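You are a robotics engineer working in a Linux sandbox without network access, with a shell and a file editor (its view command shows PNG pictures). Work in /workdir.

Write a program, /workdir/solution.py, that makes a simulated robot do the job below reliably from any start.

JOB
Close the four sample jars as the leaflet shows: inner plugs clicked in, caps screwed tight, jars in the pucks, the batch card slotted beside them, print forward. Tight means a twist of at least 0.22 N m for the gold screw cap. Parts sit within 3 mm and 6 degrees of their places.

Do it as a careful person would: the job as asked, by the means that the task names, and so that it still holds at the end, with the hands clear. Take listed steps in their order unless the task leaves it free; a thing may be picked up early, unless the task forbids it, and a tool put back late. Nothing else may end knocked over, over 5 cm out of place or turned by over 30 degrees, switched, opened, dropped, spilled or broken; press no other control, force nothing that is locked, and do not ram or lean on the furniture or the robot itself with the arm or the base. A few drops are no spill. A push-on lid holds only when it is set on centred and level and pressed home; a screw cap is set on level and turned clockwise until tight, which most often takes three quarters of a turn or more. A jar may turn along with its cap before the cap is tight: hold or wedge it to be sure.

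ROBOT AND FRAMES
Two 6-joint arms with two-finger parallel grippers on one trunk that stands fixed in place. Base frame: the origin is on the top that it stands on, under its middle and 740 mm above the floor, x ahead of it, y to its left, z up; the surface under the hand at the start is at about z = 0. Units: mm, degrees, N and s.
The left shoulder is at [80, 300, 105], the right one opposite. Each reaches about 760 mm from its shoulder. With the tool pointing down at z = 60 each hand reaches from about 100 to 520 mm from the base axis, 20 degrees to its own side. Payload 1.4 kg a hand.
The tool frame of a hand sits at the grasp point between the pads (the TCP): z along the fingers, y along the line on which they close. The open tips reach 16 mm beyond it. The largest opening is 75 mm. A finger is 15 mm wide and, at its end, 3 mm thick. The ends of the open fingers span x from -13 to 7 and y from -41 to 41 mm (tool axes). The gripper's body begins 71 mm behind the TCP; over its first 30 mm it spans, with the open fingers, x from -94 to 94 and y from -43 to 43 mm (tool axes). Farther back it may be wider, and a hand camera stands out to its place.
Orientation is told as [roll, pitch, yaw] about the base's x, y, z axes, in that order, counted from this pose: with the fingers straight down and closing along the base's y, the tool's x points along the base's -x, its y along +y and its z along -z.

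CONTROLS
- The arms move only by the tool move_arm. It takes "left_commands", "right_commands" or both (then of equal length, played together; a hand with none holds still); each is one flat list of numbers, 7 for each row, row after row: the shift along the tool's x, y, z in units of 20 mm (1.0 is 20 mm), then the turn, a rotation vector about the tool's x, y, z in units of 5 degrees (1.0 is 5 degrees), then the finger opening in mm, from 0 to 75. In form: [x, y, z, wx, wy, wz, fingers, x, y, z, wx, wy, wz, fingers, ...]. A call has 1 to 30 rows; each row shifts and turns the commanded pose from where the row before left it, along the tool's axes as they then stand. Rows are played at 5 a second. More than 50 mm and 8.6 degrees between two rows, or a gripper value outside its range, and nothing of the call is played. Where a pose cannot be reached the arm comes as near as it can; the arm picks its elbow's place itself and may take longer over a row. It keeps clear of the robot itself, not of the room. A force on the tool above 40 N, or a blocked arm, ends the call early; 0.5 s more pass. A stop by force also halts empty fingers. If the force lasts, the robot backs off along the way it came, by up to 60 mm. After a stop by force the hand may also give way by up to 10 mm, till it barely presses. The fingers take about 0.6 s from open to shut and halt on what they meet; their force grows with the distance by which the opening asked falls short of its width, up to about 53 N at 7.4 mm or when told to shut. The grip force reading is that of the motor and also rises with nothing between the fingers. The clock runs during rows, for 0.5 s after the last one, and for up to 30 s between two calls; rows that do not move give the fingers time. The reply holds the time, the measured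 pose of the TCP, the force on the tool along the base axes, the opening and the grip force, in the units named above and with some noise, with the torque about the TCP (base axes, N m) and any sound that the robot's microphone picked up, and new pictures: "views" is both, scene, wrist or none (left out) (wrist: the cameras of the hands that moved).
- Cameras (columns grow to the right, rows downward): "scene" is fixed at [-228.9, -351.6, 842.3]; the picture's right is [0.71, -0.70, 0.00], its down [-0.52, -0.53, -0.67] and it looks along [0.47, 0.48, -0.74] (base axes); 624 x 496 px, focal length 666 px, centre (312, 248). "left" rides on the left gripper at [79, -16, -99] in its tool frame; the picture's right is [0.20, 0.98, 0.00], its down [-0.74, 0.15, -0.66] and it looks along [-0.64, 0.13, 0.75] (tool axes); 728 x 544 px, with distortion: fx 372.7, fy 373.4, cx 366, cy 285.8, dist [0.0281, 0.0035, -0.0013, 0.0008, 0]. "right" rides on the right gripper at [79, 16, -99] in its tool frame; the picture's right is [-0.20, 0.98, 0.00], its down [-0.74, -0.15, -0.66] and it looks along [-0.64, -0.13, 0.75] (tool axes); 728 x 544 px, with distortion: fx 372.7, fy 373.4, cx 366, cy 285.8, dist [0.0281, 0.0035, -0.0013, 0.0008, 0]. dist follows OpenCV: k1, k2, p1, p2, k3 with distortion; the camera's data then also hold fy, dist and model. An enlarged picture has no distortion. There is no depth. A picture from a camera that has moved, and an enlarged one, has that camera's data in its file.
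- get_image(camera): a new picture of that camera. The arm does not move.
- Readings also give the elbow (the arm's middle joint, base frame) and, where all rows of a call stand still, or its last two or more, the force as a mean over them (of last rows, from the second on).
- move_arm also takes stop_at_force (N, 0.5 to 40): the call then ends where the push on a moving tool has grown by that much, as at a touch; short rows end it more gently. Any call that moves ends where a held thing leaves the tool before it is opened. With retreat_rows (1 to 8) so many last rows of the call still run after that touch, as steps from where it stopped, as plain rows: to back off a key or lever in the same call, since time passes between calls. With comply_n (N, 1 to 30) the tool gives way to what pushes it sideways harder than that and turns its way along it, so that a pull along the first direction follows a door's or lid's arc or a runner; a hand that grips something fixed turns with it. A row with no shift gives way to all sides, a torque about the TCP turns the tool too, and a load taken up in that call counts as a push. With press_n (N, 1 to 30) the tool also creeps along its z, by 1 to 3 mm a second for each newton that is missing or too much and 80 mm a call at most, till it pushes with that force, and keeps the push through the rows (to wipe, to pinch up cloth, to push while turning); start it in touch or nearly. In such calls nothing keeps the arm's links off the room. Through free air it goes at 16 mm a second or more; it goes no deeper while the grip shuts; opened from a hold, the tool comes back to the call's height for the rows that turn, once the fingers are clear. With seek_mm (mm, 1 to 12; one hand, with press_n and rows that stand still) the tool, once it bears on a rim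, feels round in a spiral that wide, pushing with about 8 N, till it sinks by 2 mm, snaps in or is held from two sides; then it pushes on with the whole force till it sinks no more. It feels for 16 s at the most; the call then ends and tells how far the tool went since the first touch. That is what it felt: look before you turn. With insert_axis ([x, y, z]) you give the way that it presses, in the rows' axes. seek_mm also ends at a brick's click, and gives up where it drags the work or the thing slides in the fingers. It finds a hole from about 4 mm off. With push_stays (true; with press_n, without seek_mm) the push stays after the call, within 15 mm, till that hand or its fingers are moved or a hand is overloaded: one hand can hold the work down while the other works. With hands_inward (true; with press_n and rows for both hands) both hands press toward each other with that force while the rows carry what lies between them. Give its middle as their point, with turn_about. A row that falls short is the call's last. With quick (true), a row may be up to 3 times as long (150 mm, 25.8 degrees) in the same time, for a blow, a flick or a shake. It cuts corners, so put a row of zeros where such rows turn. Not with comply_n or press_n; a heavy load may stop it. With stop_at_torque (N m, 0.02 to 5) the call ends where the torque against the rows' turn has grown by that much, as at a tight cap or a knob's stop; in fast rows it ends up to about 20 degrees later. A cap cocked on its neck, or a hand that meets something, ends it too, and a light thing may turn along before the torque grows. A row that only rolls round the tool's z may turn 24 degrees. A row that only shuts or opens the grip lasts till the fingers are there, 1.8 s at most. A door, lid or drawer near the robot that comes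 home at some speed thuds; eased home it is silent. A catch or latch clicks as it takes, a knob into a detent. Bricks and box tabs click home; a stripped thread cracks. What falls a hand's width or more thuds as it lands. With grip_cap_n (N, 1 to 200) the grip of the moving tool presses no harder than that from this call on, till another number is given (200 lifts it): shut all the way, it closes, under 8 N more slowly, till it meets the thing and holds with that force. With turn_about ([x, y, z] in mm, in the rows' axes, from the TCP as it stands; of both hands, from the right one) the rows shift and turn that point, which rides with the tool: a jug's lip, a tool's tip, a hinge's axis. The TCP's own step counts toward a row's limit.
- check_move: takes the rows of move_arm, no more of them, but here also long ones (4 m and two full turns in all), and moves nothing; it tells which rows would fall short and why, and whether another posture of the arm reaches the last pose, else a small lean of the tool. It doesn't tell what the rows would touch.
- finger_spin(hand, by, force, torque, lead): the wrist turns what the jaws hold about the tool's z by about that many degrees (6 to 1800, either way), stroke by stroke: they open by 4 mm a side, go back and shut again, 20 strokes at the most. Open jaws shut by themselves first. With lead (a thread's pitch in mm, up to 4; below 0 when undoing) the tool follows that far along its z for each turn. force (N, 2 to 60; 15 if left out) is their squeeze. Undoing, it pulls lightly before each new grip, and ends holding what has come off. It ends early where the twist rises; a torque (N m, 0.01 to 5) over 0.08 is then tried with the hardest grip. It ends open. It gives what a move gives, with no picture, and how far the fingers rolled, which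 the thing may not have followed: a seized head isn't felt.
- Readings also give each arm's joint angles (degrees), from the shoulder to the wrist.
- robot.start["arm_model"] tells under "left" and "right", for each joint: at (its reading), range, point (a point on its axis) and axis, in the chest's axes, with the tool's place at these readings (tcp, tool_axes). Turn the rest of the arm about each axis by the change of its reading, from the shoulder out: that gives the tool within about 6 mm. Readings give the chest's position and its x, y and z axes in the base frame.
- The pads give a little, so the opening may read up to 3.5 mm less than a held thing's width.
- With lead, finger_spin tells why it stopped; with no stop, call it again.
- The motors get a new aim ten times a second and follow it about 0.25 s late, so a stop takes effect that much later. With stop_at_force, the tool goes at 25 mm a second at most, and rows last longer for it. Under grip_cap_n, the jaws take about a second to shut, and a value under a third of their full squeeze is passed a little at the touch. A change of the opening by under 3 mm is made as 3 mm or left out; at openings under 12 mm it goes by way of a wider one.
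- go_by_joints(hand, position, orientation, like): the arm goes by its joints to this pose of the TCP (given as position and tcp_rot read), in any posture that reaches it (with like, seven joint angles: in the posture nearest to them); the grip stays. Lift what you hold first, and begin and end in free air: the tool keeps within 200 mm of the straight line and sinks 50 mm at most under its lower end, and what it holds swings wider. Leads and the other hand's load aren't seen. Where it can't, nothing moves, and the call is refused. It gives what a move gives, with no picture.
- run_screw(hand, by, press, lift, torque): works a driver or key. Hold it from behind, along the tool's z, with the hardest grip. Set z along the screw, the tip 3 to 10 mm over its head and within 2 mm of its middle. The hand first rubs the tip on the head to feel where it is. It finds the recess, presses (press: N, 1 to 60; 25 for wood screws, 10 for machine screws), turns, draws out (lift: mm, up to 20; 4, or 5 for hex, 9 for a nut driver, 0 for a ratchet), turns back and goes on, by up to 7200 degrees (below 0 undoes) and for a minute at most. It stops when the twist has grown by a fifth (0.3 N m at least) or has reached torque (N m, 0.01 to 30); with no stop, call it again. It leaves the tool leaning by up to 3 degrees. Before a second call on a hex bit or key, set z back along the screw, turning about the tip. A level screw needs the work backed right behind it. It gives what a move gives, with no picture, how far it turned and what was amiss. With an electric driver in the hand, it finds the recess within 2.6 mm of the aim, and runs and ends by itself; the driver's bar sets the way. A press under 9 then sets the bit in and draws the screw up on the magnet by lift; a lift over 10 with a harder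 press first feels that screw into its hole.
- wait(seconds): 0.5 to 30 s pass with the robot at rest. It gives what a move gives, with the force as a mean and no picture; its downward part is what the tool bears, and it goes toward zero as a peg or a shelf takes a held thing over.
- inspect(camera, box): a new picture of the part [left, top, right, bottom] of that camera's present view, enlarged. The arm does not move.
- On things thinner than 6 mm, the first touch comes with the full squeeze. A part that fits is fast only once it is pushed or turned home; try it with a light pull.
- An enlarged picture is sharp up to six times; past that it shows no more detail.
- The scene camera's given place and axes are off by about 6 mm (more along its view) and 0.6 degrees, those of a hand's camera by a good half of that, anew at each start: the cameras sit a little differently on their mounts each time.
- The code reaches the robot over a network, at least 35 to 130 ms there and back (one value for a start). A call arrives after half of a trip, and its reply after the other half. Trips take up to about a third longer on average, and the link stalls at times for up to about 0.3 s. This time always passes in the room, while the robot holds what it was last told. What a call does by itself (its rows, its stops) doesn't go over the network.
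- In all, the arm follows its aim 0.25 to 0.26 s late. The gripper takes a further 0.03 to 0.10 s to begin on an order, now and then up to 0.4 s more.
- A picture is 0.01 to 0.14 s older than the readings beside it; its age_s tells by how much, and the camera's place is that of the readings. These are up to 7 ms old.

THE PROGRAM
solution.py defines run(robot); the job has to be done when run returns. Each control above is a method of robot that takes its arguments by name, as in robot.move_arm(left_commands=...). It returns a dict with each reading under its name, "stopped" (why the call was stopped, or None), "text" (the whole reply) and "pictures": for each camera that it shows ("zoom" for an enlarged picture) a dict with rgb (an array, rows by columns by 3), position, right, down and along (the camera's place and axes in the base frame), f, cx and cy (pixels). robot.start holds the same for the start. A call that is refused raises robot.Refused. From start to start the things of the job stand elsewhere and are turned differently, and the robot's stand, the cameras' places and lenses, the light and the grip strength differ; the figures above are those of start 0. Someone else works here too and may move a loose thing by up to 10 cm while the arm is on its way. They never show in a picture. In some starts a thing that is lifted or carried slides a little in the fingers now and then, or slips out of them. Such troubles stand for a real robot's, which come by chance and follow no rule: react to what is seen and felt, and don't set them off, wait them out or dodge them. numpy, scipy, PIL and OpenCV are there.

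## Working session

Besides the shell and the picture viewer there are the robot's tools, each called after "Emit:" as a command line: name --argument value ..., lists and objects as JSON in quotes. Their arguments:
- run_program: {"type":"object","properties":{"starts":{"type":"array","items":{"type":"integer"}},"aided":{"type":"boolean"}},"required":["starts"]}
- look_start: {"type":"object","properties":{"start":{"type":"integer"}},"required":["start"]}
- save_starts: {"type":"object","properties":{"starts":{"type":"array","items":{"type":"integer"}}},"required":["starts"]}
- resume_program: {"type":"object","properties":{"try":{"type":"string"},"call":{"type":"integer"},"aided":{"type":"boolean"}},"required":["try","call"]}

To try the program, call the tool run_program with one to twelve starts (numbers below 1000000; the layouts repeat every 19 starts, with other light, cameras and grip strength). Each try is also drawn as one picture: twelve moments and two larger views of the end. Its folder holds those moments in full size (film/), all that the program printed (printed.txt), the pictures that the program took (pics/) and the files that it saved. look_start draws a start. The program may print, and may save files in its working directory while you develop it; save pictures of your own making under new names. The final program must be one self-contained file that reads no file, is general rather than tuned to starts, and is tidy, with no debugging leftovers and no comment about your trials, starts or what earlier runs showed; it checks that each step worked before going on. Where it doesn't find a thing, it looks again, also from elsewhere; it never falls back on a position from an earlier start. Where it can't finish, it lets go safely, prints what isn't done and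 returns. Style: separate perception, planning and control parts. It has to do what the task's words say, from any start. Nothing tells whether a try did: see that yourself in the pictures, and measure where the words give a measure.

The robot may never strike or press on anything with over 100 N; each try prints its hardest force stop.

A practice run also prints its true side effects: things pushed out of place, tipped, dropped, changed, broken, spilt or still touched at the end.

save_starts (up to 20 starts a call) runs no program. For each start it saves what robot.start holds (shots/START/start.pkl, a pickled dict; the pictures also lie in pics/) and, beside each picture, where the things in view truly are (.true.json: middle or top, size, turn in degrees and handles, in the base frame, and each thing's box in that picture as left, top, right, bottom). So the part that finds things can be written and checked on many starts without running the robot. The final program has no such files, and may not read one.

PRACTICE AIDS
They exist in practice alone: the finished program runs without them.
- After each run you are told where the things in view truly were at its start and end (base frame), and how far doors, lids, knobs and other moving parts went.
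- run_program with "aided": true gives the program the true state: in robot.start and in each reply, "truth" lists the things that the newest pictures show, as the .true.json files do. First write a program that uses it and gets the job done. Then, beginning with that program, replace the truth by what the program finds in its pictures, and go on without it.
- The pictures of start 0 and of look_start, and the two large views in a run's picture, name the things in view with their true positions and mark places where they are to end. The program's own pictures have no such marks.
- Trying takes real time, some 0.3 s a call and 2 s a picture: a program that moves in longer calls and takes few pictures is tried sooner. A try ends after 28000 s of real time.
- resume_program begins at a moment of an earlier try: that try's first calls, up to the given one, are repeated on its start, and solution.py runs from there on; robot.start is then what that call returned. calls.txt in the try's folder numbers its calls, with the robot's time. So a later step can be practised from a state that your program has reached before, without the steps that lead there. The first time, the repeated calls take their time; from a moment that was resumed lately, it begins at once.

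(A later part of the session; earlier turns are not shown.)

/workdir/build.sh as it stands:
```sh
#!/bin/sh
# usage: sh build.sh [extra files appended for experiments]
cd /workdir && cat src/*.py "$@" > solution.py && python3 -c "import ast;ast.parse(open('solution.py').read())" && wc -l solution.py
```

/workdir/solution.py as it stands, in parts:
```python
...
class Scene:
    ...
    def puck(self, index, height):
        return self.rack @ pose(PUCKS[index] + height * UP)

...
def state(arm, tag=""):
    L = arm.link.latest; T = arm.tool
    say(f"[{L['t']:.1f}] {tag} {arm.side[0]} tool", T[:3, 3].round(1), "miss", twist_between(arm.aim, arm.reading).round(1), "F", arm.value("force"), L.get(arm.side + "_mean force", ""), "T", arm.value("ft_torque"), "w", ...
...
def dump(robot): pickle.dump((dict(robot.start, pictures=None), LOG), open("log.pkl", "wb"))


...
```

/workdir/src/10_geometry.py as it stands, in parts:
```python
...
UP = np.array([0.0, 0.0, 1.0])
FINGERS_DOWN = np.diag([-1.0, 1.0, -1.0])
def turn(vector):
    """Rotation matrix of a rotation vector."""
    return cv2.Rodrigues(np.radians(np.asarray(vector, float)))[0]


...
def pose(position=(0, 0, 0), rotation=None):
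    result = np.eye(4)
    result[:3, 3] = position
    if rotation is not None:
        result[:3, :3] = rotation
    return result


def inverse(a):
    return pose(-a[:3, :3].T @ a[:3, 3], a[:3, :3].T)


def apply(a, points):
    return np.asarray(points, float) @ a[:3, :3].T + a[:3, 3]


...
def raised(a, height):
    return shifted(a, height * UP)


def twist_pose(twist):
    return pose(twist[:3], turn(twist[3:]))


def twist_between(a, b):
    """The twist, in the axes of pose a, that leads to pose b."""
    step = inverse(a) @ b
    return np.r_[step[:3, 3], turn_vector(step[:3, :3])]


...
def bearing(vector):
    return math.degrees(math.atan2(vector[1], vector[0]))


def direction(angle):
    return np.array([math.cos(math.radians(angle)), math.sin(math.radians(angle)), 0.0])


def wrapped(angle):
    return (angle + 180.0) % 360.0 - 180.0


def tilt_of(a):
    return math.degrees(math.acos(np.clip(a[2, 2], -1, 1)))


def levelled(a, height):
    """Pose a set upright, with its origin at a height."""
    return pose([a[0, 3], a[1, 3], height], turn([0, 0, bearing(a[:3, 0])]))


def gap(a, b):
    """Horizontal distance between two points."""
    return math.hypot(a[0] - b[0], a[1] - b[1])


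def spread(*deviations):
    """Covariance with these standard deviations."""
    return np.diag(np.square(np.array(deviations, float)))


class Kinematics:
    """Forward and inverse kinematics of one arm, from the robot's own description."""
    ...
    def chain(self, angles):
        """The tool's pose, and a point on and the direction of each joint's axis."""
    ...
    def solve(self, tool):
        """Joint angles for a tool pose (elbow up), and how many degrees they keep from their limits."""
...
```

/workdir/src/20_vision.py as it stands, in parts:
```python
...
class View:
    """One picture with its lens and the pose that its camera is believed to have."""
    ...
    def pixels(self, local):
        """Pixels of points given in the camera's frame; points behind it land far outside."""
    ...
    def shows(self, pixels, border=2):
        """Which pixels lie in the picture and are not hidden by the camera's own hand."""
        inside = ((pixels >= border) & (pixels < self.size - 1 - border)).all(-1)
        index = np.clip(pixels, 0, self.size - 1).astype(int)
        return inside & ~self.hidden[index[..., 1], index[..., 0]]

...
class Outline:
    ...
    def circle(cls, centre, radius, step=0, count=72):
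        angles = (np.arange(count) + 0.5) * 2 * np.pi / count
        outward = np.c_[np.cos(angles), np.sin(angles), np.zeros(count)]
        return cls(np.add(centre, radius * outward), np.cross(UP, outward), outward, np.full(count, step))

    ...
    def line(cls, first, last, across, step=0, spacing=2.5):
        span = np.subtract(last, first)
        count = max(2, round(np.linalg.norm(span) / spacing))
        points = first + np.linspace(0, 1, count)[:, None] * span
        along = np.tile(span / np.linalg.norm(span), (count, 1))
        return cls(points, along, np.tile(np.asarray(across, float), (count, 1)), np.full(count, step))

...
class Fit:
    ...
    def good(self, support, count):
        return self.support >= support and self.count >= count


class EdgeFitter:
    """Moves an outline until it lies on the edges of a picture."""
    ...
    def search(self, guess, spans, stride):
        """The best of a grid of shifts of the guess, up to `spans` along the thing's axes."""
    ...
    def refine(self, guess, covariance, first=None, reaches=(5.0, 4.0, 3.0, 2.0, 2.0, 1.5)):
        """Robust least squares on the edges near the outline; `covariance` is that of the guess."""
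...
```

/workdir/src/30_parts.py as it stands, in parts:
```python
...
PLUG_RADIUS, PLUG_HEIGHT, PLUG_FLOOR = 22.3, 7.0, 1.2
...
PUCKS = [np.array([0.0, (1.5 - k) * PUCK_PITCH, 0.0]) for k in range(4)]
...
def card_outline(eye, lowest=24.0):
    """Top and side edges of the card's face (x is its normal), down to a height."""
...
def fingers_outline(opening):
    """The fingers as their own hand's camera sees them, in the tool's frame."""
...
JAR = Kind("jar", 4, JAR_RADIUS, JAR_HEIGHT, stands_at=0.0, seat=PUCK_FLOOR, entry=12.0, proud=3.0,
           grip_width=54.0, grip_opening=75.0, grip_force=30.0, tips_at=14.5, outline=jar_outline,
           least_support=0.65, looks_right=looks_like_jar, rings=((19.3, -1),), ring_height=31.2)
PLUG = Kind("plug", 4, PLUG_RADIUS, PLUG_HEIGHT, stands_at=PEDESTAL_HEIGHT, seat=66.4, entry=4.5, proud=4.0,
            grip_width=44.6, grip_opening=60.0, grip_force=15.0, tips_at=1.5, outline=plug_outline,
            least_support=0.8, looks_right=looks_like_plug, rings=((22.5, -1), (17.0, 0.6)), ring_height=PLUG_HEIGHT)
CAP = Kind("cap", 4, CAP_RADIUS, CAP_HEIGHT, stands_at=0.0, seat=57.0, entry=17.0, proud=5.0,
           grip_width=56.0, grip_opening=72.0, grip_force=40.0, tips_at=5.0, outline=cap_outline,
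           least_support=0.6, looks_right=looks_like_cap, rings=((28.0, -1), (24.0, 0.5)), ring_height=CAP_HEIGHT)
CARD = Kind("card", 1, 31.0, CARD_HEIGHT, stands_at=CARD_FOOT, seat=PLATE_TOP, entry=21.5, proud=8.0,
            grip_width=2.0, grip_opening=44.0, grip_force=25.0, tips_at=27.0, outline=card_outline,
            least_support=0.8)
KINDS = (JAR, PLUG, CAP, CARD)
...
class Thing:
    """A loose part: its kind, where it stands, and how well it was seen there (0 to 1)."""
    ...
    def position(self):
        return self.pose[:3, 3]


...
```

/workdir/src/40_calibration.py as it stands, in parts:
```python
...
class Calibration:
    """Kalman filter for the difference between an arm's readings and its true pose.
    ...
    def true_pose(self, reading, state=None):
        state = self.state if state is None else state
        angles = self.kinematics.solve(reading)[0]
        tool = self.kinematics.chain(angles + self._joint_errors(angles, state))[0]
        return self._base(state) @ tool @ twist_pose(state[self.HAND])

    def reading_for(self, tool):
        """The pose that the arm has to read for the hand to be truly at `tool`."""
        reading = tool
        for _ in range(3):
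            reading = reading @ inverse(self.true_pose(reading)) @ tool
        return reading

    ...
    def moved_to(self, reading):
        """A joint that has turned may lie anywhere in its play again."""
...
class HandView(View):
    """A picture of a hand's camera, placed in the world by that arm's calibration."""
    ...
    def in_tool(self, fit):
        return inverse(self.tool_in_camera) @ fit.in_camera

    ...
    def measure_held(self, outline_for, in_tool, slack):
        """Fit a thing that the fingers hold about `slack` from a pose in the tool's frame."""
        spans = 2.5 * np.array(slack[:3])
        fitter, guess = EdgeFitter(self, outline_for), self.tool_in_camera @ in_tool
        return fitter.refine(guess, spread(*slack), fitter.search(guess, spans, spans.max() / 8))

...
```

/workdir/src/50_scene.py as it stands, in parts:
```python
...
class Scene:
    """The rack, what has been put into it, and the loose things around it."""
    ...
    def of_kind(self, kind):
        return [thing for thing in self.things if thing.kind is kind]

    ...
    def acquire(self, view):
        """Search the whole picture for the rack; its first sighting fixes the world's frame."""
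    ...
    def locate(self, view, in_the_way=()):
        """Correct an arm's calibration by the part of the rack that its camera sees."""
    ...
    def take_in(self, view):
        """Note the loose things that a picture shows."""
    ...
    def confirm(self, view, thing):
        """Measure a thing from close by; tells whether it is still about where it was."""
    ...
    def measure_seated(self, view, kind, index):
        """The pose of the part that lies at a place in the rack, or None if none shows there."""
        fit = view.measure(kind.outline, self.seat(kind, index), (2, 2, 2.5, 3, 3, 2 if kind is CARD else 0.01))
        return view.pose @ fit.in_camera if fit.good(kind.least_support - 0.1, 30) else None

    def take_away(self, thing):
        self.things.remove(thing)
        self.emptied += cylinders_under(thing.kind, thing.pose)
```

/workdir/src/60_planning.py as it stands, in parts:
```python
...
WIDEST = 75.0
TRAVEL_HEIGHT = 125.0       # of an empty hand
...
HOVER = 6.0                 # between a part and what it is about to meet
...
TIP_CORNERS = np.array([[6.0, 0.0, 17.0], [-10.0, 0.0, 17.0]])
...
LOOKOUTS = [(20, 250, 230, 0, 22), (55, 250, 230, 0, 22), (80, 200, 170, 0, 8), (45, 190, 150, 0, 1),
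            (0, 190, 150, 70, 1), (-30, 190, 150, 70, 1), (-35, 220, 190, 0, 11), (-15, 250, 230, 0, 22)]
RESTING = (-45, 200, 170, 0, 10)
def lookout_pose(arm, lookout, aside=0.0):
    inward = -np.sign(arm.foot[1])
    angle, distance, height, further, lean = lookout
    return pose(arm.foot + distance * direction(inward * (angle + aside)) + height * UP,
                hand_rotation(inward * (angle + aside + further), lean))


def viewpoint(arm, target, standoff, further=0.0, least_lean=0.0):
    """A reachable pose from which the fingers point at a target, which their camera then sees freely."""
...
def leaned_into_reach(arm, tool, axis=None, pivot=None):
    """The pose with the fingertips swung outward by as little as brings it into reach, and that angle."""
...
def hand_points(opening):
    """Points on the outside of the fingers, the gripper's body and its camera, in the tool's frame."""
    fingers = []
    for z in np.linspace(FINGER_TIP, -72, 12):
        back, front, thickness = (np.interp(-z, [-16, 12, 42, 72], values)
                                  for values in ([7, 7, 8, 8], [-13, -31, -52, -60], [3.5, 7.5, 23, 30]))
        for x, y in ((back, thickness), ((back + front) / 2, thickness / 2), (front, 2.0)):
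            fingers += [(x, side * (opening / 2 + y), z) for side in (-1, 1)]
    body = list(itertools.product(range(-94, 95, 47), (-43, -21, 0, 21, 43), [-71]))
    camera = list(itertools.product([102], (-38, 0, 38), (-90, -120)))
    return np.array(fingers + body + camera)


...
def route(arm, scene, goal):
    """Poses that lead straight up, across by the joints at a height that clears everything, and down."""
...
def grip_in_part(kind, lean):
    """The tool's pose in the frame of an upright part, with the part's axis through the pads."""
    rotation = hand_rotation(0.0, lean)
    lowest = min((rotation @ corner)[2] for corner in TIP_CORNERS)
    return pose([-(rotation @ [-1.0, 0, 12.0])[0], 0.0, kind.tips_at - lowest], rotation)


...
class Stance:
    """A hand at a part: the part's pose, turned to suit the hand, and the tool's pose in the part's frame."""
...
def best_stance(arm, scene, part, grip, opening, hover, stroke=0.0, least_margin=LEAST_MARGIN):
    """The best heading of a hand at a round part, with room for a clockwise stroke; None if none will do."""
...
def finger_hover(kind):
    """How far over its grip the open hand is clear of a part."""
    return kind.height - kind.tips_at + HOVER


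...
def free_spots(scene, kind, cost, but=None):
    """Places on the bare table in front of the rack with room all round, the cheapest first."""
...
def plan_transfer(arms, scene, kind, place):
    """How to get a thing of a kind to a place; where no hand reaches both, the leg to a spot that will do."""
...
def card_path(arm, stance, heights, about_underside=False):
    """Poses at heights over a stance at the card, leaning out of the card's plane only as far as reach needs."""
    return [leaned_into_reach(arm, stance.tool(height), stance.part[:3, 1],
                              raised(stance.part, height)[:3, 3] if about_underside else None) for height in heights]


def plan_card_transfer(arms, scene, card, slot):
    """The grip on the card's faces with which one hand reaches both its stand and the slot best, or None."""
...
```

```bash
cd /workdir && python3 - <<'E'
p='src/60_planning.py'; s=open(p).read()
s=s.replace('''    camera = list(itertools.product([102], (-38, 0, 38), (-90, -120)))
    return np.array(fingers + body + camera)''','''    rail = list(itertools.product((-60, 12), (-70, 70), [-71]))
    camera = list(itertools.product([102], (-38, 0, 38), (-90, -120)))
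    return np.array(fingers + body + rail + camera)''')
open(p,'w').write(s)
E
cat > src/70_arm.py <<'E'


# =============================================================================
# Control: one arm
# =============================================================================

class Trouble(Exception):
    """A step did not work out; the message says what was seen or felt."""


class Link:
    """The robot's controls, and the newest readings that came back from them."""

    def __init__(self, robot):
        self.robot, self.latest = robot, robot.start
        self.sounds = []

    def call(self, control, **arguments):
        try:
            reply = getattr(self.robot, control)(**arguments)
        except self.robot.Refused as refusal:
            raise Trouble(f"{control} was refused: {refusal}") from refusal
        if "left_position" in reply:
            self.latest = reply
        self.sounds += [line for line in reply["text"].splitlines() if line.startswith("heard")]
        return reply

    def heard(self, *sounds):
        """Whether one of these sounds was heard since this was last asked."""
        lines, self.sounds = self.sounds, []
        return any(sound in line for sound in sounds for line in lines)


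def rows_through(start, waypoints, opening, stride, swing):
    """Rows of move_arm that lead from one pose through others, in straight lines."""
    rows = []
    for target in waypoints:
        twist = twist_between(start, target)
        count = max(1, math.ceil(np.linalg.norm(twist[:3]) / stride), math.ceil(np.linalg.norm(twist[3:]) / swing))
        for k in range(count):
            shift = turn(twist[3:] * k / count).T @ twist[:3] / count
            rows.append([*(shift / 20.0), *(twist[3:] / count / 5.0), opening])
        start = target
    return rows


@dataclass
class Load:
    """What a hand holds, and its pose in the tool's frame."""
    kind: Kind
    in_tool: np.ndarray


class Arm:
    """Moves one hand to true poses, and takes its camera's pictures."""

    MOST_ROWS = 30
    STIFFNESS = np.array([80.0, 80.0, 80.0, 10.0, 10.0, 10.0])      # N m per radian

    def __init__(self, link, side):
        self.link, self.side = link, side
        self.kinematics = Kinematics(link.latest, side)
        self.calibration = Calibration(self.kinematics)
        self.foot = self.kinematics.base
        self.aim = self.reading
        self.opening = WIDEST
        self.load = None
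        self.parked = False
        self.tool_in_camera = inverse(View(link.latest["pictures"][side]).told_pose) @ self.reading

    # ---- readings

    def value(self, name):
        return self.link.latest[f"{self.side}_{name}"]

    @property
    def reading(self):
        angles = Rotation.from_euler("xyz", self.value("tcp_rot"), degrees=True)
        return pose(self.value("position"), angles.as_matrix() @ FINGERS_DOWN)

    @property
    def tool(self):
        return self.calibration.true_pose(self.reading)

    @property
    def width(self):
        return self.value("width")

    def twist_about(self, point):
        """The torque that resists a clockwise turn about the upright through a point (N m)."""
        lever = (self.tool[:3, 3] - point) / 1000.0
        return (self.value("ft_torque") + np.cross(lever, self.value("force")))[2]

    # ---- what the arm can do

    def margin(self, tool):
        """Degrees that the joints keep from their limits with the hand at a true pose."""
        return self.kinematics.solve(self.calibration.reading_for(tool))[1]

    def could_follow(self, tools):
        """Ask the robot whether the hand can pass through these poses without meeting the robot itself."""
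        tools = tools[::-math.ceil(len(tools) / 20)][:0:-1] + tools[-3:]
        rows = rows_through(self.aim, [self.calibration.reading_for(tool) for tool in tools], self.opening, 1e3, 180.0)
        return "fall short" not in self._send("check_move", rows)["text"]

    def loaded(self, reading, force, torque=(0, 0, 0)):
        """The command under which the soft joints, held at a reading, exert a force and torque."""
        angles = self.kinematics.solve(reading)[0]
        tool, points, axes = self.kinematics.chain(angles)
        moments = ((np.cross(tool[:3, 3] - points, force) / 1000.0 + torque) * axes).sum(1)
        return self.kinematics.chain(angles + np.degrees(moments / self.STIFFNESS))[0]

    # ---- moves

    def _send(self, control, rows, **options):
        return self.link.call(control, **{f"{self.side}_commands": [float(n) for row in rows for n in row]}, **options)

    def _play(self, waypoints, stride=40.0, rest=0, **options):
        """Command the readings to pass through these poses; raises Trouble if they do not get through."""
        rows = rows_through(self.aim, waypoints, self.opening, stride, 8.0) + [[0] * 6 + [self.opening]] * rest
        for first in range(0, len(rows), self.MOST_ROWS):
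            reply = self._send("move_arm", rows[first:first + self.MOST_ROWS], **options)
            self.calibration.moved_to(self.reading)
            if reply["stopped"] or "as far as the arm can" in reply["text"]:
                self.aim = self.reading
                raise Trouble(f"the {self.side} arm {reply['stopped'] or 'could not reach a pose'}")
        self.aim = waypoints[-1] if waypoints else self.aim

    def move(self, *tools, **options):
        """Straight lines through true poses."""
        self._play([self.calibration.reading_for(tool) for tool in tools], **options)

    def push(self, tools, force, **options):
        """Pass through true poses while exerting a force."""
        self._play([self.loaded(self.calibration.reading_for(tool), force) for tool in tools], **options)

    def settle(self, tool, within=0.4):
        """In free air, nudge the aim until friction leaves the hand at a true pose, and go on from there."""
        target = self.calibration.reading_for(tool)
        for _ in range(4):
            miss = twist_between(self.reading, target)
            if max(np.linalg.norm(miss[:3]), np.linalg.norm(miss[3:])) < within:
                break
            self._play([self.aim @ twist_pose(miss)])
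        self.aim = self.reading

    def set_fingers(self, opening, force=None):
        self.opening = opening
        self._play([], rest=2, **({"grip_cap_n": force} if force else {}))

    # ---- the hand's camera

    def look(self):
        picture = self.link.call("get_image", camera=self.side)["pictures"][self.side]
        return HandView(picture, self.calibration, self.reading, self.tool_in_camera, self.width)

    def find_fingers(self, view):
        """Learn from a picture of the open fingers how the camera sits on the hand."""
        outline = fingers_outline(self.width)
        fitter = EdgeFitter(view, lambda eye: outline)
        first = fitter.search(self.tool_in_camera, (9, 9, 9), 1.0)
        fit = fitter.refine(self.tool_in_camera, spread(4, 4, 4, 0.3, 0.3, 0.3), first)
        if fit.good(0.6, 60):
            self.tool_in_camera = fit.in_camera
        return fit.good(0.6, 60)
E
cat > src/80_hands.py <<'E'


# =============================================================================
# Control: looking for things, picking them up and setting them down
# =============================================================================

def distance_and_angle(a, b):
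    twist = twist_between(a, b)
    return np.linalg.norm(twist[:3]), np.linalg.norm(twist[3:])


class Hands:
    """The two arms, of which one works while the other is parked."""

    LOOK_HEIGHT = 75.0      # over a grip, for a first look at what is to be gripped

    def __init__(self, robot):
        self.link = Link(robot)
        self.arms = [Arm(self.link, side) for side in ("left", "right")]
        self.scene = Scene()

    def nearest(self, place):
        return min(self.arms, key=lambda arm: gap(place[:3, 3], arm.foot))

    # ---- free moves

    def park(self, arm):
        if not arm.parked:
            arm.move(*route(arm, self.scene, lookout_pose(arm, RESTING)))
            arm.parked = True

    def travel(self, arm, tool):
        for other in self.arms:
            if other is not arm:
                self.park(other)
        arm.parked = False
        arm.move(*route(arm, self.scene, tool), rest=1)
        if distance_and_angle(arm.tool, tool)[0] > 6.0:
            arm.settle(tool, within=3.0)

    # ---- looking

    def look(self, arm):
        """A picture by which the arm's calibration has been corrected, where it shows the rack."""
        view = arm.look()
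        self.scene.locate(view)
        return view

    def calibrate(self):
        """Each hand finds its own fingers and then the rack."""
        for arm in self.arms:
            fingers_found = arm.find_fingers(View(self.link.robot.start["pictures"][arm.side]))
            tools = [lookout_pose(arm, lookout, aside) for aside in (0, -15, 15) for lookout in LOOKOUTS[:2]]
            if self.scene.rack is not None:
                pucks = sorted(apply(self.scene.rack, PUCKS), key=lambda puck: gap(puck, arm.foot))
                tools = [viewpoint(arm, puck, standoff, least_lean=20.0) for standoff in (210, 160) for puck in pucks[:2]] + tools
            for tool in [tool for tool in tools if tool is not None]:
                self.travel(arm, tool)
                fingers_found = fingers_found or arm.find_fingers(arm.look())
                if self.scene.acquire(arm.look()):
                    break
            else:
                raise Trouble(f"the {arm.side} hand's camera did not find the rack")

    def survey(self, done, aside=0.0):
        """Look over the table from one place after another until `done()` holds."""
        for arm, lookout in itertools.product(self.arms, LOOKOUTS):
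            if not done():
                self.travel(arm, lookout_pose(arm, lookout, aside))
                self.scene.take_in(self.look(arm))

    def look_around(self, place, done):
        """Look at a place from several sides until `done()` holds."""
        arm = self.nearest(place)
        for further in (0.0, 50.0, -50.0):
            tool = viewpoint(arm, place[:3, 3], 170.0, further)
            if not done() and tool is not None and arm.could_follow(route(arm, self.scene, tool)):
                self.travel(arm, tool)
                self.scene.take_in(self.look(arm))

    def find(self, kind):
        """Make sure that a loose thing of a kind is known."""
        for aside in (0.0, 17.0):
            self.survey(lambda: self.scene.of_kind(kind), aside)
        if not self.scene.of_kind(kind):
            raise Trouble(f"no loose {kind.name} is to be seen")

    def sight(self, arm, thing):
        """Measure a thing under the hand; if it has been moved, look for it and raise Trouble."""
        view, expected = self.look(arm), thing.pose
        if not self.scene.confirm(view, thing):
            self.scene.things.remove(thing)
            unaccounted = self.scene.unaccounted(thing.kind)
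            self.scene.take_in(view)
            self.look_around(expected, lambda: self.scene.unaccounted(thing.kind) < max(1, unaccounted))
            raise Trouble(f"a {thing.kind.name} was no longer where it had been seen")

    # ---- picking up

    def grip(self, arm, thing, part):
        """Shut the fingers on a thing that stands at a pose, and check its width."""
        kind = thing.kind
        arm.set_fingers(0.0, kind.grip_force)
        if not -4.5 < arm.width - kind.grip_width < 1.5:
            width = arm.width
            arm.set_fingers(kind.grip_opening)
            raise Trouble(f"the fingers shut to {width:.1f} mm, which is no {kind.name}")
        arm.load = Load(kind, inverse(arm.tool) @ part)
        self.scene.take_away(thing)

    def lower_round(self, arm, tools):
        """Lower the open fingers round something, and check that they got down."""
        arm.move(*tools, stride=8.0)
        if arm.tool[2, 3] > tools[-1][2, 3] + 4.0:
            raise Trouble("the fingers met something on their way down")
        arm.settle(tools[-1], within=0.6)

    def pick_round(self, transfer):
        arm, thing, stance = transfer.arm, transfer.thing, transfer.stance
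        hover, arm.opening = finger_hover(thing.kind), thing.kind.grip_opening
        self.travel(arm, leaned_into_reach(arm, stance.tool(self.LOOK_HEIGHT))[0])
        for height in (hover, 0.0):
            self.sight(arm, thing)
            stance.part = pose(thing.position, stance.part[:3, :3])
            if height:
                arm.move(stance.tool(hover + 10.0), stance.tool(hover), stride=20.0)
            arm.settle(stance.tool(hover))
        self.lower_round(arm, [stance.tool()])
        self.grip(arm, thing, stance.part)
        arm.move(stance.tool(hover), stride=10.0)

    def pick_card(self, transfer):
        arm, card, stance = transfer.arm, transfer.thing, transfer.stance
        arm.opening = CARD.grip_opening
        for heights in ([self.LOOK_HEIGHT], [self.LOOK_HEIGHT, 55.0]):
            tools = [tool for tool, _ in card_path(arm, stance, heights)]
            self.travel(arm, tools[-1])
            arm.settle(tools[-1])
            self.sight(arm, card)
            stance.part = card.pose
        self.lower_round(arm, [tool for tool, _ in card_path(arm, stance, [55.0, 40.0, 25.0, 12.0, 0.0])])
        self.grip(arm, card, arm.tool @ inverse(card_path(arm, stance, [0.0])[0][0]) @ card_path(arm, stance, [0.0])[0][0] @ inverse(stance.grip))
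        arm.move(*(tool for tool, _ in card_path(arm, stance, [6.0, 12.0, 20.0, 32.0])), stride=5.0)

    # ---- carrying and setting down

    def watch_load(self, arm):
        """Measure how the held part sits in the fingers, and the arm against the rack."""
        load, view = arm.load, arm.look()
        if load.kind is CARD:
            fit = view.measure_held(lambda eye: card_outline(eye, 0.0), load.in_tool, (0.4, 1.5, 1.5, 2.0, 0.4, 0.4))
        else:
            fit = view.measure_held(load.kind.outline, load.in_tool, (2, 2, 3, 3, 4, 0.01))
        if not fit.good(0.5, 25):
            raise Trouble(f"the {load.kind.name} does not show in the fingers")
        load.in_tool = view.in_tool(fit)
        self.scene.locate(view, [Thing(load.kind, view.tool @ load.in_tool, 1.0)])

    def hold_over(self, arm, place, height, tool_for=None):
        """Bring the held part exactly over a place; returns the stance there."""
        def tool():
            stance = Stance(0.0, place, inverse(arm.load.in_tool))
            return card_path(arm, stance, [height], True)[0][0] if arm.load.kind is CARD else stance.tool(height)
        self.travel(arm, leaned_into_reach(arm, raised(tool(), 12.0))[0])
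        for _ in range(5):
            self.watch_load(arm)
            distance, angle = distance_and_angle(arm.tool, tool())
            arm.move(tool(), stride=15.0)
            arm.settle(tool())
            if distance < 1.2 and angle < 1.2:
                break
        return Stance(0.0, place, inverse(arm.load.in_tool))

    def set_down_round(self, arm, place, entry, proud, stroke=0.0):
        """Set the held round part down at a place, still gripping it; returns the stance there."""
        kind, grip = arm.load.kind, inverse(arm.load.in_tool)
        stance = best_stance(arm, self.scene, place, grip, kind.grip_opening, entry + HOVER, stroke, least_margin=1.0)
        if stance is None:
            raise Trouble(f"the {arm.side} hand cannot set the {kind.name} down as it holds it")
        for _ in range(3):
            stance = self.hold_over(arm, stance.part, entry + HOVER)
            arm.move(stance.tool(entry + 2.0))
            arm.settle(stance.tool(entry + 2.0))
            arm.move(stance.tool(-2.0), stride=4.0, rest=1)
            if (arm.tool @ arm.load.in_tool)[2, 3] < place[2, 3] + proud:
                return stance
            arm.move(stance.tool(entry + HOVER), stride=10.0)
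        raise Trouble(f"the {kind.name} did not go down into its place")

    def let_go(self, arm, opening=None):
        """Open the fingers and lift them clear of what they held."""
        kind, arm.load = arm.load.kind, None
        arm.set_fingers(opening or kind.grip_opening)
        self.rise(arm, max(45.0, finger_hover(kind) + 10.0), arm.tool[:3, 0] if kind is CARD else None)

    def rise(self, arm, height, axis=None):
        axis = None if axis is None else np.cross(arm.tool[:3, 1], UP)
        arm.move(*(leaned_into_reach(arm, raised(arm.tool, z), axis)[0] for z in np.linspace(0, height, 4)[1:]), stride=16.0, rest=1)

    def put_on_table(self, arm, spot):
        kind = arm.load.kind
        stance = self.set_down_round(arm, spot, 3.0, 4.0)
        self.scene.things.append(Thing(kind, stance.part, 0.5))
        self.let_go(arm)

    def fetch(self, kind, place):
        """Pick up a round thing of a kind with a hand that can take it to a place; returns that arm."""
        for _ in range(3):
            self.find(kind)
            transfer = plan_transfer(self.arms, self.scene, kind, place)
            if transfer is None:
                self.scene.things = [thing for thing in self.scene.things if thing.kind is not kind]
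                raise Trouble(f"no hand gets at a {kind.name}")
            self.pick_round(transfer)
            if transfer.place is place:
                return transfer.arm
            self.put_on_table(transfer.arm, transfer.place)
        raise Trouble(f"no hand gets a {kind.name} to its place")

    # ---- after trouble

    def recover(self):
        """Put down what a hand still holds, look for what it has lost, and lift the hands clear."""
        for arm in self.arms:
            if arm.load and arm.width < arm.load.kind.grip_width / 2 and arm.load.kind is not CARD:
                kind, arm.load = arm.load.kind, None
                lost_at, unaccounted = levelled(arm.tool, 0.0), self.scene.unaccounted(kind)
                arm.set_fingers(WIDEST)
                self.look_around(lost_at, lambda: self.scene.unaccounted(kind) < unaccounted)
            elif arm.load and arm.load.kind is not CARD:
                spots = free_spots(self.scene, arm.load.kind, lambda spot: abs(gap(spot, arm.foot) - 280.0) + 0.3 * gap(spot, arm.tool[:3, 3]))
                self.put_on_table(arm, spots[0])
            elif not arm.parked and not arm.load:
                arm.set_fingers(max(arm.opening, min(WIDEST, arm.width + 12.0)))
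                self.rise(arm, max(10.0, TRAVEL_HEIGHT - arm.tool[2, 3]))
E
cat > src/90_job.py <<'E'


# =============================================================================
# The job, in the leaflet's order
# =============================================================================

TIGHT = 0.22                # N m
SLANT = 30.0                # degrees by which a push from the upright wedges a jar in its puck


class Job:
    """Jars into the pucks, plugs, caps, card. Each step checks its result and may be tried again."""

    TRIES = 6
    PLUG_FORCES = (0, 10, 15, 20, 24, 28, 32, 35, 38)
    CAP_FORCES = (14, 14, 14, 36, 36, 38, 38, 38)

    def __init__(self, robot):
        self.hands = Hands(robot)
        self.scene, self.link = self.hands.scene, self.hands.link
        self.undone = []

    def do(self):
        self.hands.calibrate()
        self.hands.survey(lambda: all(self.scene.unaccounted(kind) <= 0 for kind in KINDS))
        pucks = range(len(PUCKS))
        for what, step in (("jar", self.set_jar), ("plug", self.fit_plug), ("cap", self.screw_cap)):
            pucks = [index for index in pucks if self.attempt(f"the {what} of puck {index + 1}", step, index)]
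        self.attempt("the batch card", self.slot_card)

    def attempt(self, what, step, *arguments):
        for _ in range(self.TRIES):
            try:
                step(*arguments)
                return True
            except Trouble as trouble:
                reason = trouble
                print(f"{what}: {reason}")
            with contextlib.suppress(Trouble):
                self.hands.recover()
        self.undone.append(f"{what} ({reason})")
        return False

    def inspect(self, arm, kind, index, within):
        """Check that a part lies at its place in the rack; returns its pose."""
        seat = self.scene.seat(kind, index)
        part = self.scene.measure_seated(self.hands.look(arm), kind, index)
        if part is None or gap(part[:3, 3], seat[:3, 3]) > within or tilt_of(part) > 5.0 or part[2, 3] > seat[2, 3] + kind.proud + 1.0:
            self.scene.seated.remove((kind, index))
            if part is not None:
                self.scene.things.append(Thing(kind, levelled(part, part[2, 3]), 1.0))
            raise Trouble(f"the {kind.name} does not lie at its place")
        return part

    def stance_over(self, kind, index, leans, strokes=(0.0,)):
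        """Bring the nearer hand over a part in the rack and check the part; returns arm, stance and stroke."""
        seat = self.scene.seat(kind, index)
        arm = self.hands.nearest(seat)
        for stroke, lean in itertools.product(strokes, leans):
            stance = best_stance(arm, self.scene, seat, grip_in_part(kind, lean), kind.grip_opening, finger_hover(kind), stroke)
            if stance:
                arm.opening = kind.grip_opening
                self.hands.travel(arm, leaned_into_reach(arm, stance.tool(45.0))[0])
                part = self.inspect(arm, kind, index, 2.5)
                stance.part = pose(part[:3, 3], stance.part[:3, :3])
                return arm, stance, stroke
        raise Trouble(f"no hand gets at the {kind.name}")

    # ---- jars

    def set_jar(self, index):
        seat = self.scene.seat(JAR, index)
        arm = self.hands.fetch(JAR, seat)
        self.hands.set_down_round(arm, seat, JAR.entry, JAR.proud)
        self.scene.seated.append((JAR, index))
        self.hands.let_go(arm)
        self.inspect(arm, JAR, index, 2.5)

    # ---- plugs

    def fit_plug(self, index):
        if (PLUG, index) not in self.scene.seated:
            seat = self.scene.seat(PLUG, index)
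            arm = self.hands.fetch(PLUG, seat)
            self.link.heard()
            self.hands.set_down_round(arm, seat, PLUG.entry, PLUG.proud)
            self.scene.seated.append((PLUG, index))
            self.hands.let_go(arm)
        self.press_plug(index)

    def press_plug(self, index):
        """Press on the plug's middle with the shut fingers, harder and harder, until it clicks in."""
        arm, stance, _ = self.stance_over(PLUG, index, (12, 19, 26, 33))
        rotation = stance.tool()[:3, :3]
        top = pose(apply(stance.part, PLUG_HEIGHT * UP) - rotation @ TIP_CORNERS[0], rotation)
        arm.set_fingers(0.0, 10.0)
        arm.move(raised(top, HOVER), stride=15.0)
        arm.settle(raised(top, HOVER))
        clicked = False
        for force in self.PLUG_FORCES:
            if not clicked:
                arm.push([top], -force * UP, stride=5.0, rest=1)
                clicked = self.link.heard("snap", "click")
        arm.move(top, raised(top, 2 * HOVER), stride=12.0)
        if not clicked:
            raise Trouble("the plug did not click in")

    # ---- caps

    def screw_cap(self, index):
        if (CAP, index) not in self.scene.seated:
            seat = self.scene.seat(CAP, index)
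            arm = self.hands.fetch(CAP, seat)
            stance = self.hands.set_down_round(arm, seat, CAP.entry, CAP.proud, stroke=60.0)
            self.scene.seated.append((CAP, index))
            self.turn_cap(arm, stance, 60.0, -7.0 * UP)
            self.hands.let_go(arm)
        self.tighten_cap(index)

    def turn_cap(self, arm, stance, stroke, force, enough=math.inf):
        """Turn clockwise under a push; returns the twist felt over the last 40 degrees."""
        step, twists = (8.0 if enough < math.inf else 24.0), []
        arm.push([stance.tool()], force, stride=8.0)
        for angle in np.linspace(0.0, stroke, 1 + math.ceil(stroke / step))[1:]:
            arm.push([stance.tool(0.0, angle - back) for back in np.arange(step - 4.0, -1.0, -4.0) if back < angle], force)
            twists.append(arm.twist_about(stance.part[:3, 3]))
            if len(twists) > 5 and np.mean(twists[-5:]) > enough:
                break
        arm.move(stance.tool(0.0, angle), stride=12.0)
        return np.mean(twists[-5:])

    def turn_back(self, arm, stance, stroke):
        """Take the open fingers back to the beginning of a stroke."""
        turned = wrapped(bearing(stance.tool()[:3, 1]) - bearing(arm.tool[:3, 1]))
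        arm.move(*(stance.tool(0.0, angle) for angle in np.linspace(turned, 0.0, 2 + int(abs(turned) / 7.5))[1:]))
        arm.settle(stance.tool(), within=0.7)

    def tighten_cap(self, index):
        """Screw the cap down, stroke by stroke; a slanting push holds the jar against the wall of its puck."""
        arm, stance, stroke = self.stance_over(CAP, index, (30, 24), (104.0, 80.0, 56.0))
        stance.part = pose(self.scene.seat(CAP, index)[:3, 3], stance.part[:3, :3])
        outward = direction(bearing(stance.part[:3, 3] - arm.foot))
        slanting = math.sin(math.radians(SLANT)) * outward - math.cos(math.radians(SLANT)) * UP
        arm.move(stance.tool(finger_hover(CAP)), stride=15.0)
        arm.settle(stance.tool(finger_hover(CAP)))
        self.hands.lower_round(arm, [stance.tool()])
        friction, twist = self.turn_cap(arm, stance, stroke, 0.0 * UP), 0.0
        self.link.heard()
        for force in self.CAP_FORCES:
            self.turn_back(arm, stance, stroke)
            arm.set_fingers(0.0, 200.0)
            if abs(arm.width - CAP.grip_width) > 4.0:
                raise Trouble(f"the fingers shut to {arm.width:.1f} mm, which is no cap")
            enough = friction + TIGHT + 0.07 if force > 20 else math.inf
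            felt = self.turn_cap(arm, stance, stroke, force * slanting, enough)
            arm.set_fingers(CAP.grip_opening)
            twist = max(twist, felt - friction) if force > 20 else 0.0
            if felt > enough:
                break
        self.hands.rise(arm, 45.0)
        self.inspect(arm, CAP, index, 2.5)
        if self.link.heard("crack"):
            self.undone.append(f"the thread of cap {index + 1}, which cracked")
        elif twist < TIGHT + 0.02:
            raise Trouble(f"the cap took a twist of only {twist:.2f} N m")
        print(f"cap {index + 1} is tight at {twist:.2f} N m")

    # ---- the card

    def slot_card(self):
        slot = self.scene.seat(CARD, 0)
        arm = next((arm for arm in self.hands.arms if arm.load), None)
        if arm is None:
            self.hands.find(CARD)
            transfer = plan_card_transfer(self.hands.arms, self.scene, self.scene.of_kind(CARD)[0], slot)
            if transfer is None:
                raise Trouble("no hand reaches both the card and the slot")
            self.hands.pick_card(transfer)
            arm = transfer.arm
        self.insert_card(arm, slot)
        self.scene.seated.append((CARD, 0))
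        self.hands.let_go(arm, 16.0)
        arm.opening = WIDEST
        self.hands.travel(arm, viewpoint(arm, slot[:3, 3] + 40.0 * UP, 110.0, least_lean=15.0))
        self.inspect(arm, CARD, 0, 3.0)

    def insert_card(self, arm, slot):
        """Lower the held card into the slot, feeling along the slot if it stands on an end."""
        stance = self.hands.hold_over(arm, slot, CARD.entry + HOVER)
        for along in (0.0, 1.5, -1.5, 3.0, -3.0, 4.5, -4.5):
            stance.part = slot @ pose([0.0, along, 0.0])
            tools = [tool for tool, _ in card_path(arm, stance, [CARD.entry + 3.0, 15.0, 7.0, 0.0], True)]
            arm.move(tools[0], stride=10.0)
            arm.settle(tools[0])
            arm.move(*tools[1:], stride=4.0, rest=1)
            if (arm.tool @ arm.load.in_tool)[2, 3] < slot[2, 3] + CARD.proud:
                return
        arm.move(tools[0], stride=10.0)
        raise Trouble("the card did not go into the slot")

    def finish(self):
        """Leave the hands empty and clear, and tell what is not done."""
        for arm in self.hands.arms:
            with contextlib.suppress(Trouble):
                self.hands.park(arm)
        for what in self.undone:
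            print(f"Not done: {what}")


def run(robot):
    job = Job(robot)
    try:
        job.do()
    except Trouble as trouble:
        job.undone.append(f"the job ({trouble})")
    job.finish()
E
sed -i '1s/^/import contextlib\n/' src/10_geometry.py
cat > dev/debug.py <<'E'


# ---- dev only: tracing by wrapping
import pickle, time as _time, functools, traceback
np.set_printoptions(precision=1, suppress=True, linewidth=200)
_out = open("dev.txt", "w"); _L = [None]; _calls = [0]; _t0 = _time.time(); TRUTH = {}
def say(*a):
    print(f"[{_L[0].latest['t']:.0f} #{_calls[0]}]" if _L[0] else "", *a, file=_out); _out.flush()
_print = print
def print(*a):
    say("PRINT", *a)
    if "tight at" not in str(a[0]): _print(*a)
def extra(L):
    keep = [l for l in L["text"].splitlines() if not l.startswith(("t:", "left_", "right_", "chest", "truth", "left joints allow", "right joints allow", "stops so far", "picture"))]
    return " / ".join(keep)[:300]
LOG = []
_call = Link.call
def _logged(self, control, **a):
    _L[0] = self; r = _call(self, control, **a); _calls[0] += 1
    if r.get("truth"): TRUTH["t"] = r["truth"]
    if control == "move_arm" and extra(r): say("   *", extra(r))
    LOG.append((control, a, {k: v for k, v in r.items() if k not in ("pictures", "truth")})); return r
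Link.call = _logged
def tr(kind, at):
    T = [t for t in TRUTH.get("t", []) if t["name"].endswith(kind.name) and gap(t["centre"], at) < 45]
    return " ".join(f"T{[round(x) for x in t['centre'][:2]]}z{t['foot_top_z']}t{t['tilt']}y{t['yaw']:.0f}" for t in T)
_n = [0]; VIEWS = []
def wrap(cls, name, after=None, before=None):
    get = (lambda n: globals()[n]) if cls is None else (lambda n: getattr(cls, n))
    f = get(name)
    @functools.wraps(f)
    def g(*a, **k):
        if before: before(*a, **k)
        r = f(*a, **k)
        if after: after(r, *a, **k)
        return r
    if cls is None: globals()[name] = g
    else: setattr(cls, name, g)
_last = {}
def _fit(r, view, outline_for, *a, **k):
    _last["fit"] = r; _last["outline"] = outline_for
wrap(HandView, "measure", _fit); wrap(HandView, "measure_held", _fit)
def overlay(view, tag):
    fit = _last["fit"]; im = cv2.resize(view.rgb, None, fx=1.5, fy=1.5, interpolation=cv2.INTER_CUBIC)
    o = _last["outline"](inverse(fit.in_camera)[:3, 3]); pix = view.pixels(apply(fit.in_camera, o.points))
    for u, v in (pix[view.shows(pix)] + .5) * 1.5 - .5:
        cv2.circle(im, (int(u * 16), int(v * 16)), 10, (255, 0, 0), -1, cv2.LINE_AA, 4)
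    cv2.imwrite(f"o{_calls[0]:04d}_{tag}.jpg", im[..., ::-1])
def sup(): return f"{_last['fit'].support:.2f}/{_last['fit'].count}"
def _look(view, arm):
    _last["view"] = view
    VIEWS.append((_calls[0], arm.side, view.reading, arm.tool_in_camera, arm.width, arm.calibration.state.copy(), arm.calibration.covariance.copy(), None if arm.load is None else (arm.load.kind.name, arm.load.in_tool)))
wrap(Arm, "look", _look)
def things(scene): return " ".join(f"{t.kind.name}({t.position[0]:.0f},{t.position[1]:.0f},{t.position[2]:.0f})" for t in sorted(scene.things, key=lambda t: t.kind.name))
wrap(Scene, "acquire", lambda r, s, v: say("acquire", r, None if s.rack is None else s.rack[:2, 3], v.calibration.state[:6]))
wrap(Scene, "locate", lambda r, *a, **k: _last.update(rack=("R" if r else "r") + sup()))
wrap(Scene, "take_in", lambda r, s, v: say(" take_in", _last.get("rack"), [s.unaccounted(k) for k in KINDS]))
wrap(Hands, "survey", lambda r, h, *a: (say("things", things(h.scene)) if _last.get("things") != things(h.scene) and _last.get("n") != len(VIEWS) else None, _last.update(things=things(h.scene), n=len(VIEWS))), before=lambda h, *a: _last.update(n=len(VIEWS)))
wrap(Hands, "look_around", lambda r, h, *a: say("things", things(h.scene)))
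wrap(Scene, "confirm", lambda r, s, v, t: (say("  confirm", t.kind.name, r, sup(), _last["rack"], t.position, "moved", t.position - _last["was"], tr(t.kind, t.position)), overlay(v, "confirm") if not r or t.kind is CARD else 0), before=lambda s, v, t: _last.update(was=t.position.copy()))
wrap(Scene, "measure_seated", lambda r, s, v, k, i: (say("  seated", k.name, sup(), _last["rack"], None if r is None else twist_between(s.seat(k, i), r), tr(k, s.seat(k, i)[:3, 3])), overlay(v, "seated_" + k.name)))
def _held(r, view, outline, in_tool, slack):
    _last["held"] = f"{sup()} {twist_between(in_tool, view.in_tool(r))}"
    if r.support < 0.7 or slack[0] < 1: overlay(view, "held")
wrap(HandView, "measure_held", _held)
wrap(Hands, "watch_load", lambda r, h, arm: say("  held", _last["held"], _last["rack"], "w", arm.width))
def lean_of(g): return -math.degrees(math.atan2(-g[0, 2], -g[2, 2])) if abs(g[1, 2]) < 1e-3 else math.degrees(math.acos(-g[2, 2]))
def _plan(r, *a):
    say("PLAN", None if r is None else f"{r.arm.side} {r.thing.kind.name} {r.thing.position} -> {r.place[:3, 3]} merit {r.merit:.1f} lean {lean_of(r.stance.grip):.0f} grip {r.stance.grip[:3, 3]} heading {wrapped(bearing(-r.stance.tool()[:3, 0]) - bearing(r.thing.position - r.arm.foot)):.0f}", f"cpu {_time.time() - _last['t']:.1f}")
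for _name in ("plan_transfer", "plan_card_transfer"): wrap(None, _name, _plan, before=lambda *a: _last.update(t=_time.time()))
wrap(Hands, "grip", lambda r, h, arm, *a: say("  grip w", arm.width, arm.value("finger_force")))
wrap(Hands, "set_down_round", lambda r, h, arm, *a, **k: say("  down", twist_between(r.part, arm.tool @ arm.load.in_tool), arm.value("force")))
wrap(Job, "insert_card", lambda r, j, arm, slot: say("  down", twist_between(slot, arm.tool @ arm.load.in_tool), arm.value("force")))
wrap(Job, "turn_cap", lambda r, j, arm, st, stroke, force, *a: say(f"  turn {stroke:.0f} F{np.linalg.norm(force):.0f} twist {r:.2f}"))
wrap(Link, "heard", lambda r, l, *a: say("  snap at", l.latest["left_force"], l.latest["right_force"]) if r else 0)
wrap(Job, "attempt", before=lambda j, what, *a: say("==", what, f"real {_time.time() - _t0:.0f}"))
_run = run
def run(robot):
    try: _run(robot)
    except Exception: say(traceback.format_exc()); raise
    finally:
        say("END real", round(_time.time() - _t0)); pickle.dump((dict(robot.start, pictures=None), LOG, VIEWS), open("log.pkl", "wb"))
E
sh build.sh dev/debug.py
```

```text
1895 solution.py
```

Emit:
run_program --starts '[14]' --aided true

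```text
start 14: the program crashed; ended at 10 s after 3 calls; force stops 0; side effects: none; picture: runs/016_start14/film.png
truly, at the start (base frame, mm): sample jar middle [234.0, 332.0, 21.0], turned 86.0 degrees; sample jar middle [292.0, 241.0, 21.0], turned 4.0 degrees; sample jar middle [178.0, 173.0, 21.0], turned -93.0 degrees; sample jar middle [316.0, 138.0, 21.0], turned -163.0 degrees; batch card middle [514.0, -51.0, 47.0], turned -92.0 degrees; white inner plug middle [268.0, 521.0, 24.0], turned -112.0 degrees; gold screw cap middle [222.0, 88.0, 11.0], turned -110.0 degrees; white inner plug middle [244.0, 460.0, 24.0], turned -112.0 degrees; gold screw cap middle [116.0, 77.0, 11.0], turned -99.0 degrees; white inner plug middle [329.0, 496.0, 24.0], turned -112.0 degrees; gold screw cap middle [352.0, -3.0, 11.0], turned 85.0 degrees; white inner plug middle [305.0, 435.0, 24.0], turned -112.0 degrees; gold screw cap middle [216.0, -100.0, 11.0], turned 150.0 degrees; plug board middle [286.0, 478.0, 10.0], turned -112.0 degrees; card stand middle [514.0, -51.0, 14.0], turned -92.0 degrees
truly, at the end (base frame, mm): sample jar middle [234.0, 332.0, 21.0], turned 86.0 degrees; sample jar middle [292.0, 241.0, 21.0], turned 4.0 degrees; sample jar middle [178.0, 173.0, 21.0], turned -93.0 degrees; sample jar middle [316.0, 138.0, 21.0], turned -163.0 degrees; batch card middle [514.0, -51.0, 47.0], turned -92.0 degrees; white inner plug middle [268.0, 521.0, 24.0], turned -112.0 degrees; gold screw cap middle [222.0, 88.0, 11.0], turned -110.0 degrees; white inner plug middle [244.0, 460.0, 24.0], turned -112.0 degrees; gold screw cap middle [116.0, 77.0, 11.0], turned -99.0 degrees; white inner plug middle [329.0, 496.0, 24.0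], turned -112.0 degrees; gold screw cap middle [352.0, -3.0, 11.0], turned 85.0 degrees; white inner plug middle [305.0, 435.0, 24.0], turned -112.0 degrees; gold screw cap middle [216.0, -100.0, 11.0], turned 150.0 degrees; plug board middle [286.0, 478.0, 10.0], turned -112.0 degrees; leaflet middle [642.0, 298.0, 133.0], turned -94.0 degrees; card stand middle [514.0, -51.0, 14.0], turned -92.0 degrees
Traceback (most recent call last):
  File "solution.py", line 1892, in run
    try: _run(robot)
         ~~~~^^^^^^^
  File "solution.py", line 1810, in run
    job.do()
    ~~~~~~^^
  File "solution.py", line 1621, in do
    self.hands.calibrate()
    ~~~~~~~~~~~~~~~~~~~~^^
  File "solution.py", line 1422, in calibrate
    if self.scene.acquire(arm.look()):
       ~~~~~~~~~~~~~~~~~~^^^^^^^^^^^^
  File "solution.py", line 1848, in g
    if after: after(r, *a, **k)
              ~~~~~^^^^^^^^^^^^
  File "solution.py", line 1868, in <lambda>
    wrap(Scene, "acquire", lambda r, s, v: say("acquire", r, None if s.rack is None else s.rack[:2, 3], v.calibration.state[:6]))
                                           ~~~^^^^^^^^^^^^^^^^^^^^^^^^^^^^^^^^^^^^^^^^^^^^^^^^^^^^^^^^^^^^^^^^^^^^^^^^^^^^^^^^^^
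  File "solution.py", line 1821, in say
    print(f"[{_L[0].latest['t']:.0f} #{_calls[0]}]" if _L[0] else "", *a, file=_out); _out.flush()
    ~~~~~^^^^^^^^^^^^^^^^^^^^^^^^^^^^^^^^^^^^^^^^^^^^^^^^^^^^^^^^^^^^^^^^^^^^^^^^^^^
TypeError: print() got an unexpected keyword argument 'file'

During handling of the above exception, another exception occurred:

Traceback (most recent call last):
  File "solution.py", line 1893, in run
    except Exception: say(traceback.format_exc()); raise
                      ~~~^^^^^^^^^^^^^^^^^^^^^^^^
  File "solution.py", line 1821, in say
    print(f"[{_L[0].latest['t']:.0f} #{_calls[0]}]" if _L[0] else "", *a, file=_out); _out.flush()
    ~~~~~^^^^^^^^^^^^^^^^^^^^^^^^^^^^^^^^^^^^^^^^^^^^^^^^^^^^^^^^^^^^^^^^^^^^^^^^^^^
TypeError: print() got an unexpected keyword argument 'file'

During handling of the above exception, another exception occurred:

Traceback (most recent call last):
  File "solution.py", line 1895, in run
    say("END real", round(_time.time() - _t0)); pickle.dump((dict(robot.start, pictures=None), LOG, VIEWS), open("log.pkl", "wb"))
    ~~~^^^^^^^^^^^^^^^^^^^^^^^^^^^^^^^^^^^^^^^
  File "solution.py", line 1821, in say
    print(f"[{_L[0].latest['t']:.0f} #{_calls[0]}]" if _L[0] else "", *a, file=_out); _out.flush()
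    ~~~~~^^^^^^^^^^^^^^^^^^^^^^^^^^^^^^^^^^^^^^^^^^^^^^^^^^^^^^^^^^^^^^^^^^^^^^^^^^^
TypeError: print() got an unexpected keyword argument 'file'
```

```bash
cd /workdir; cat runs/016*/dev.txt | cut -c1-200 | head -150
```

```text
(no output)
```

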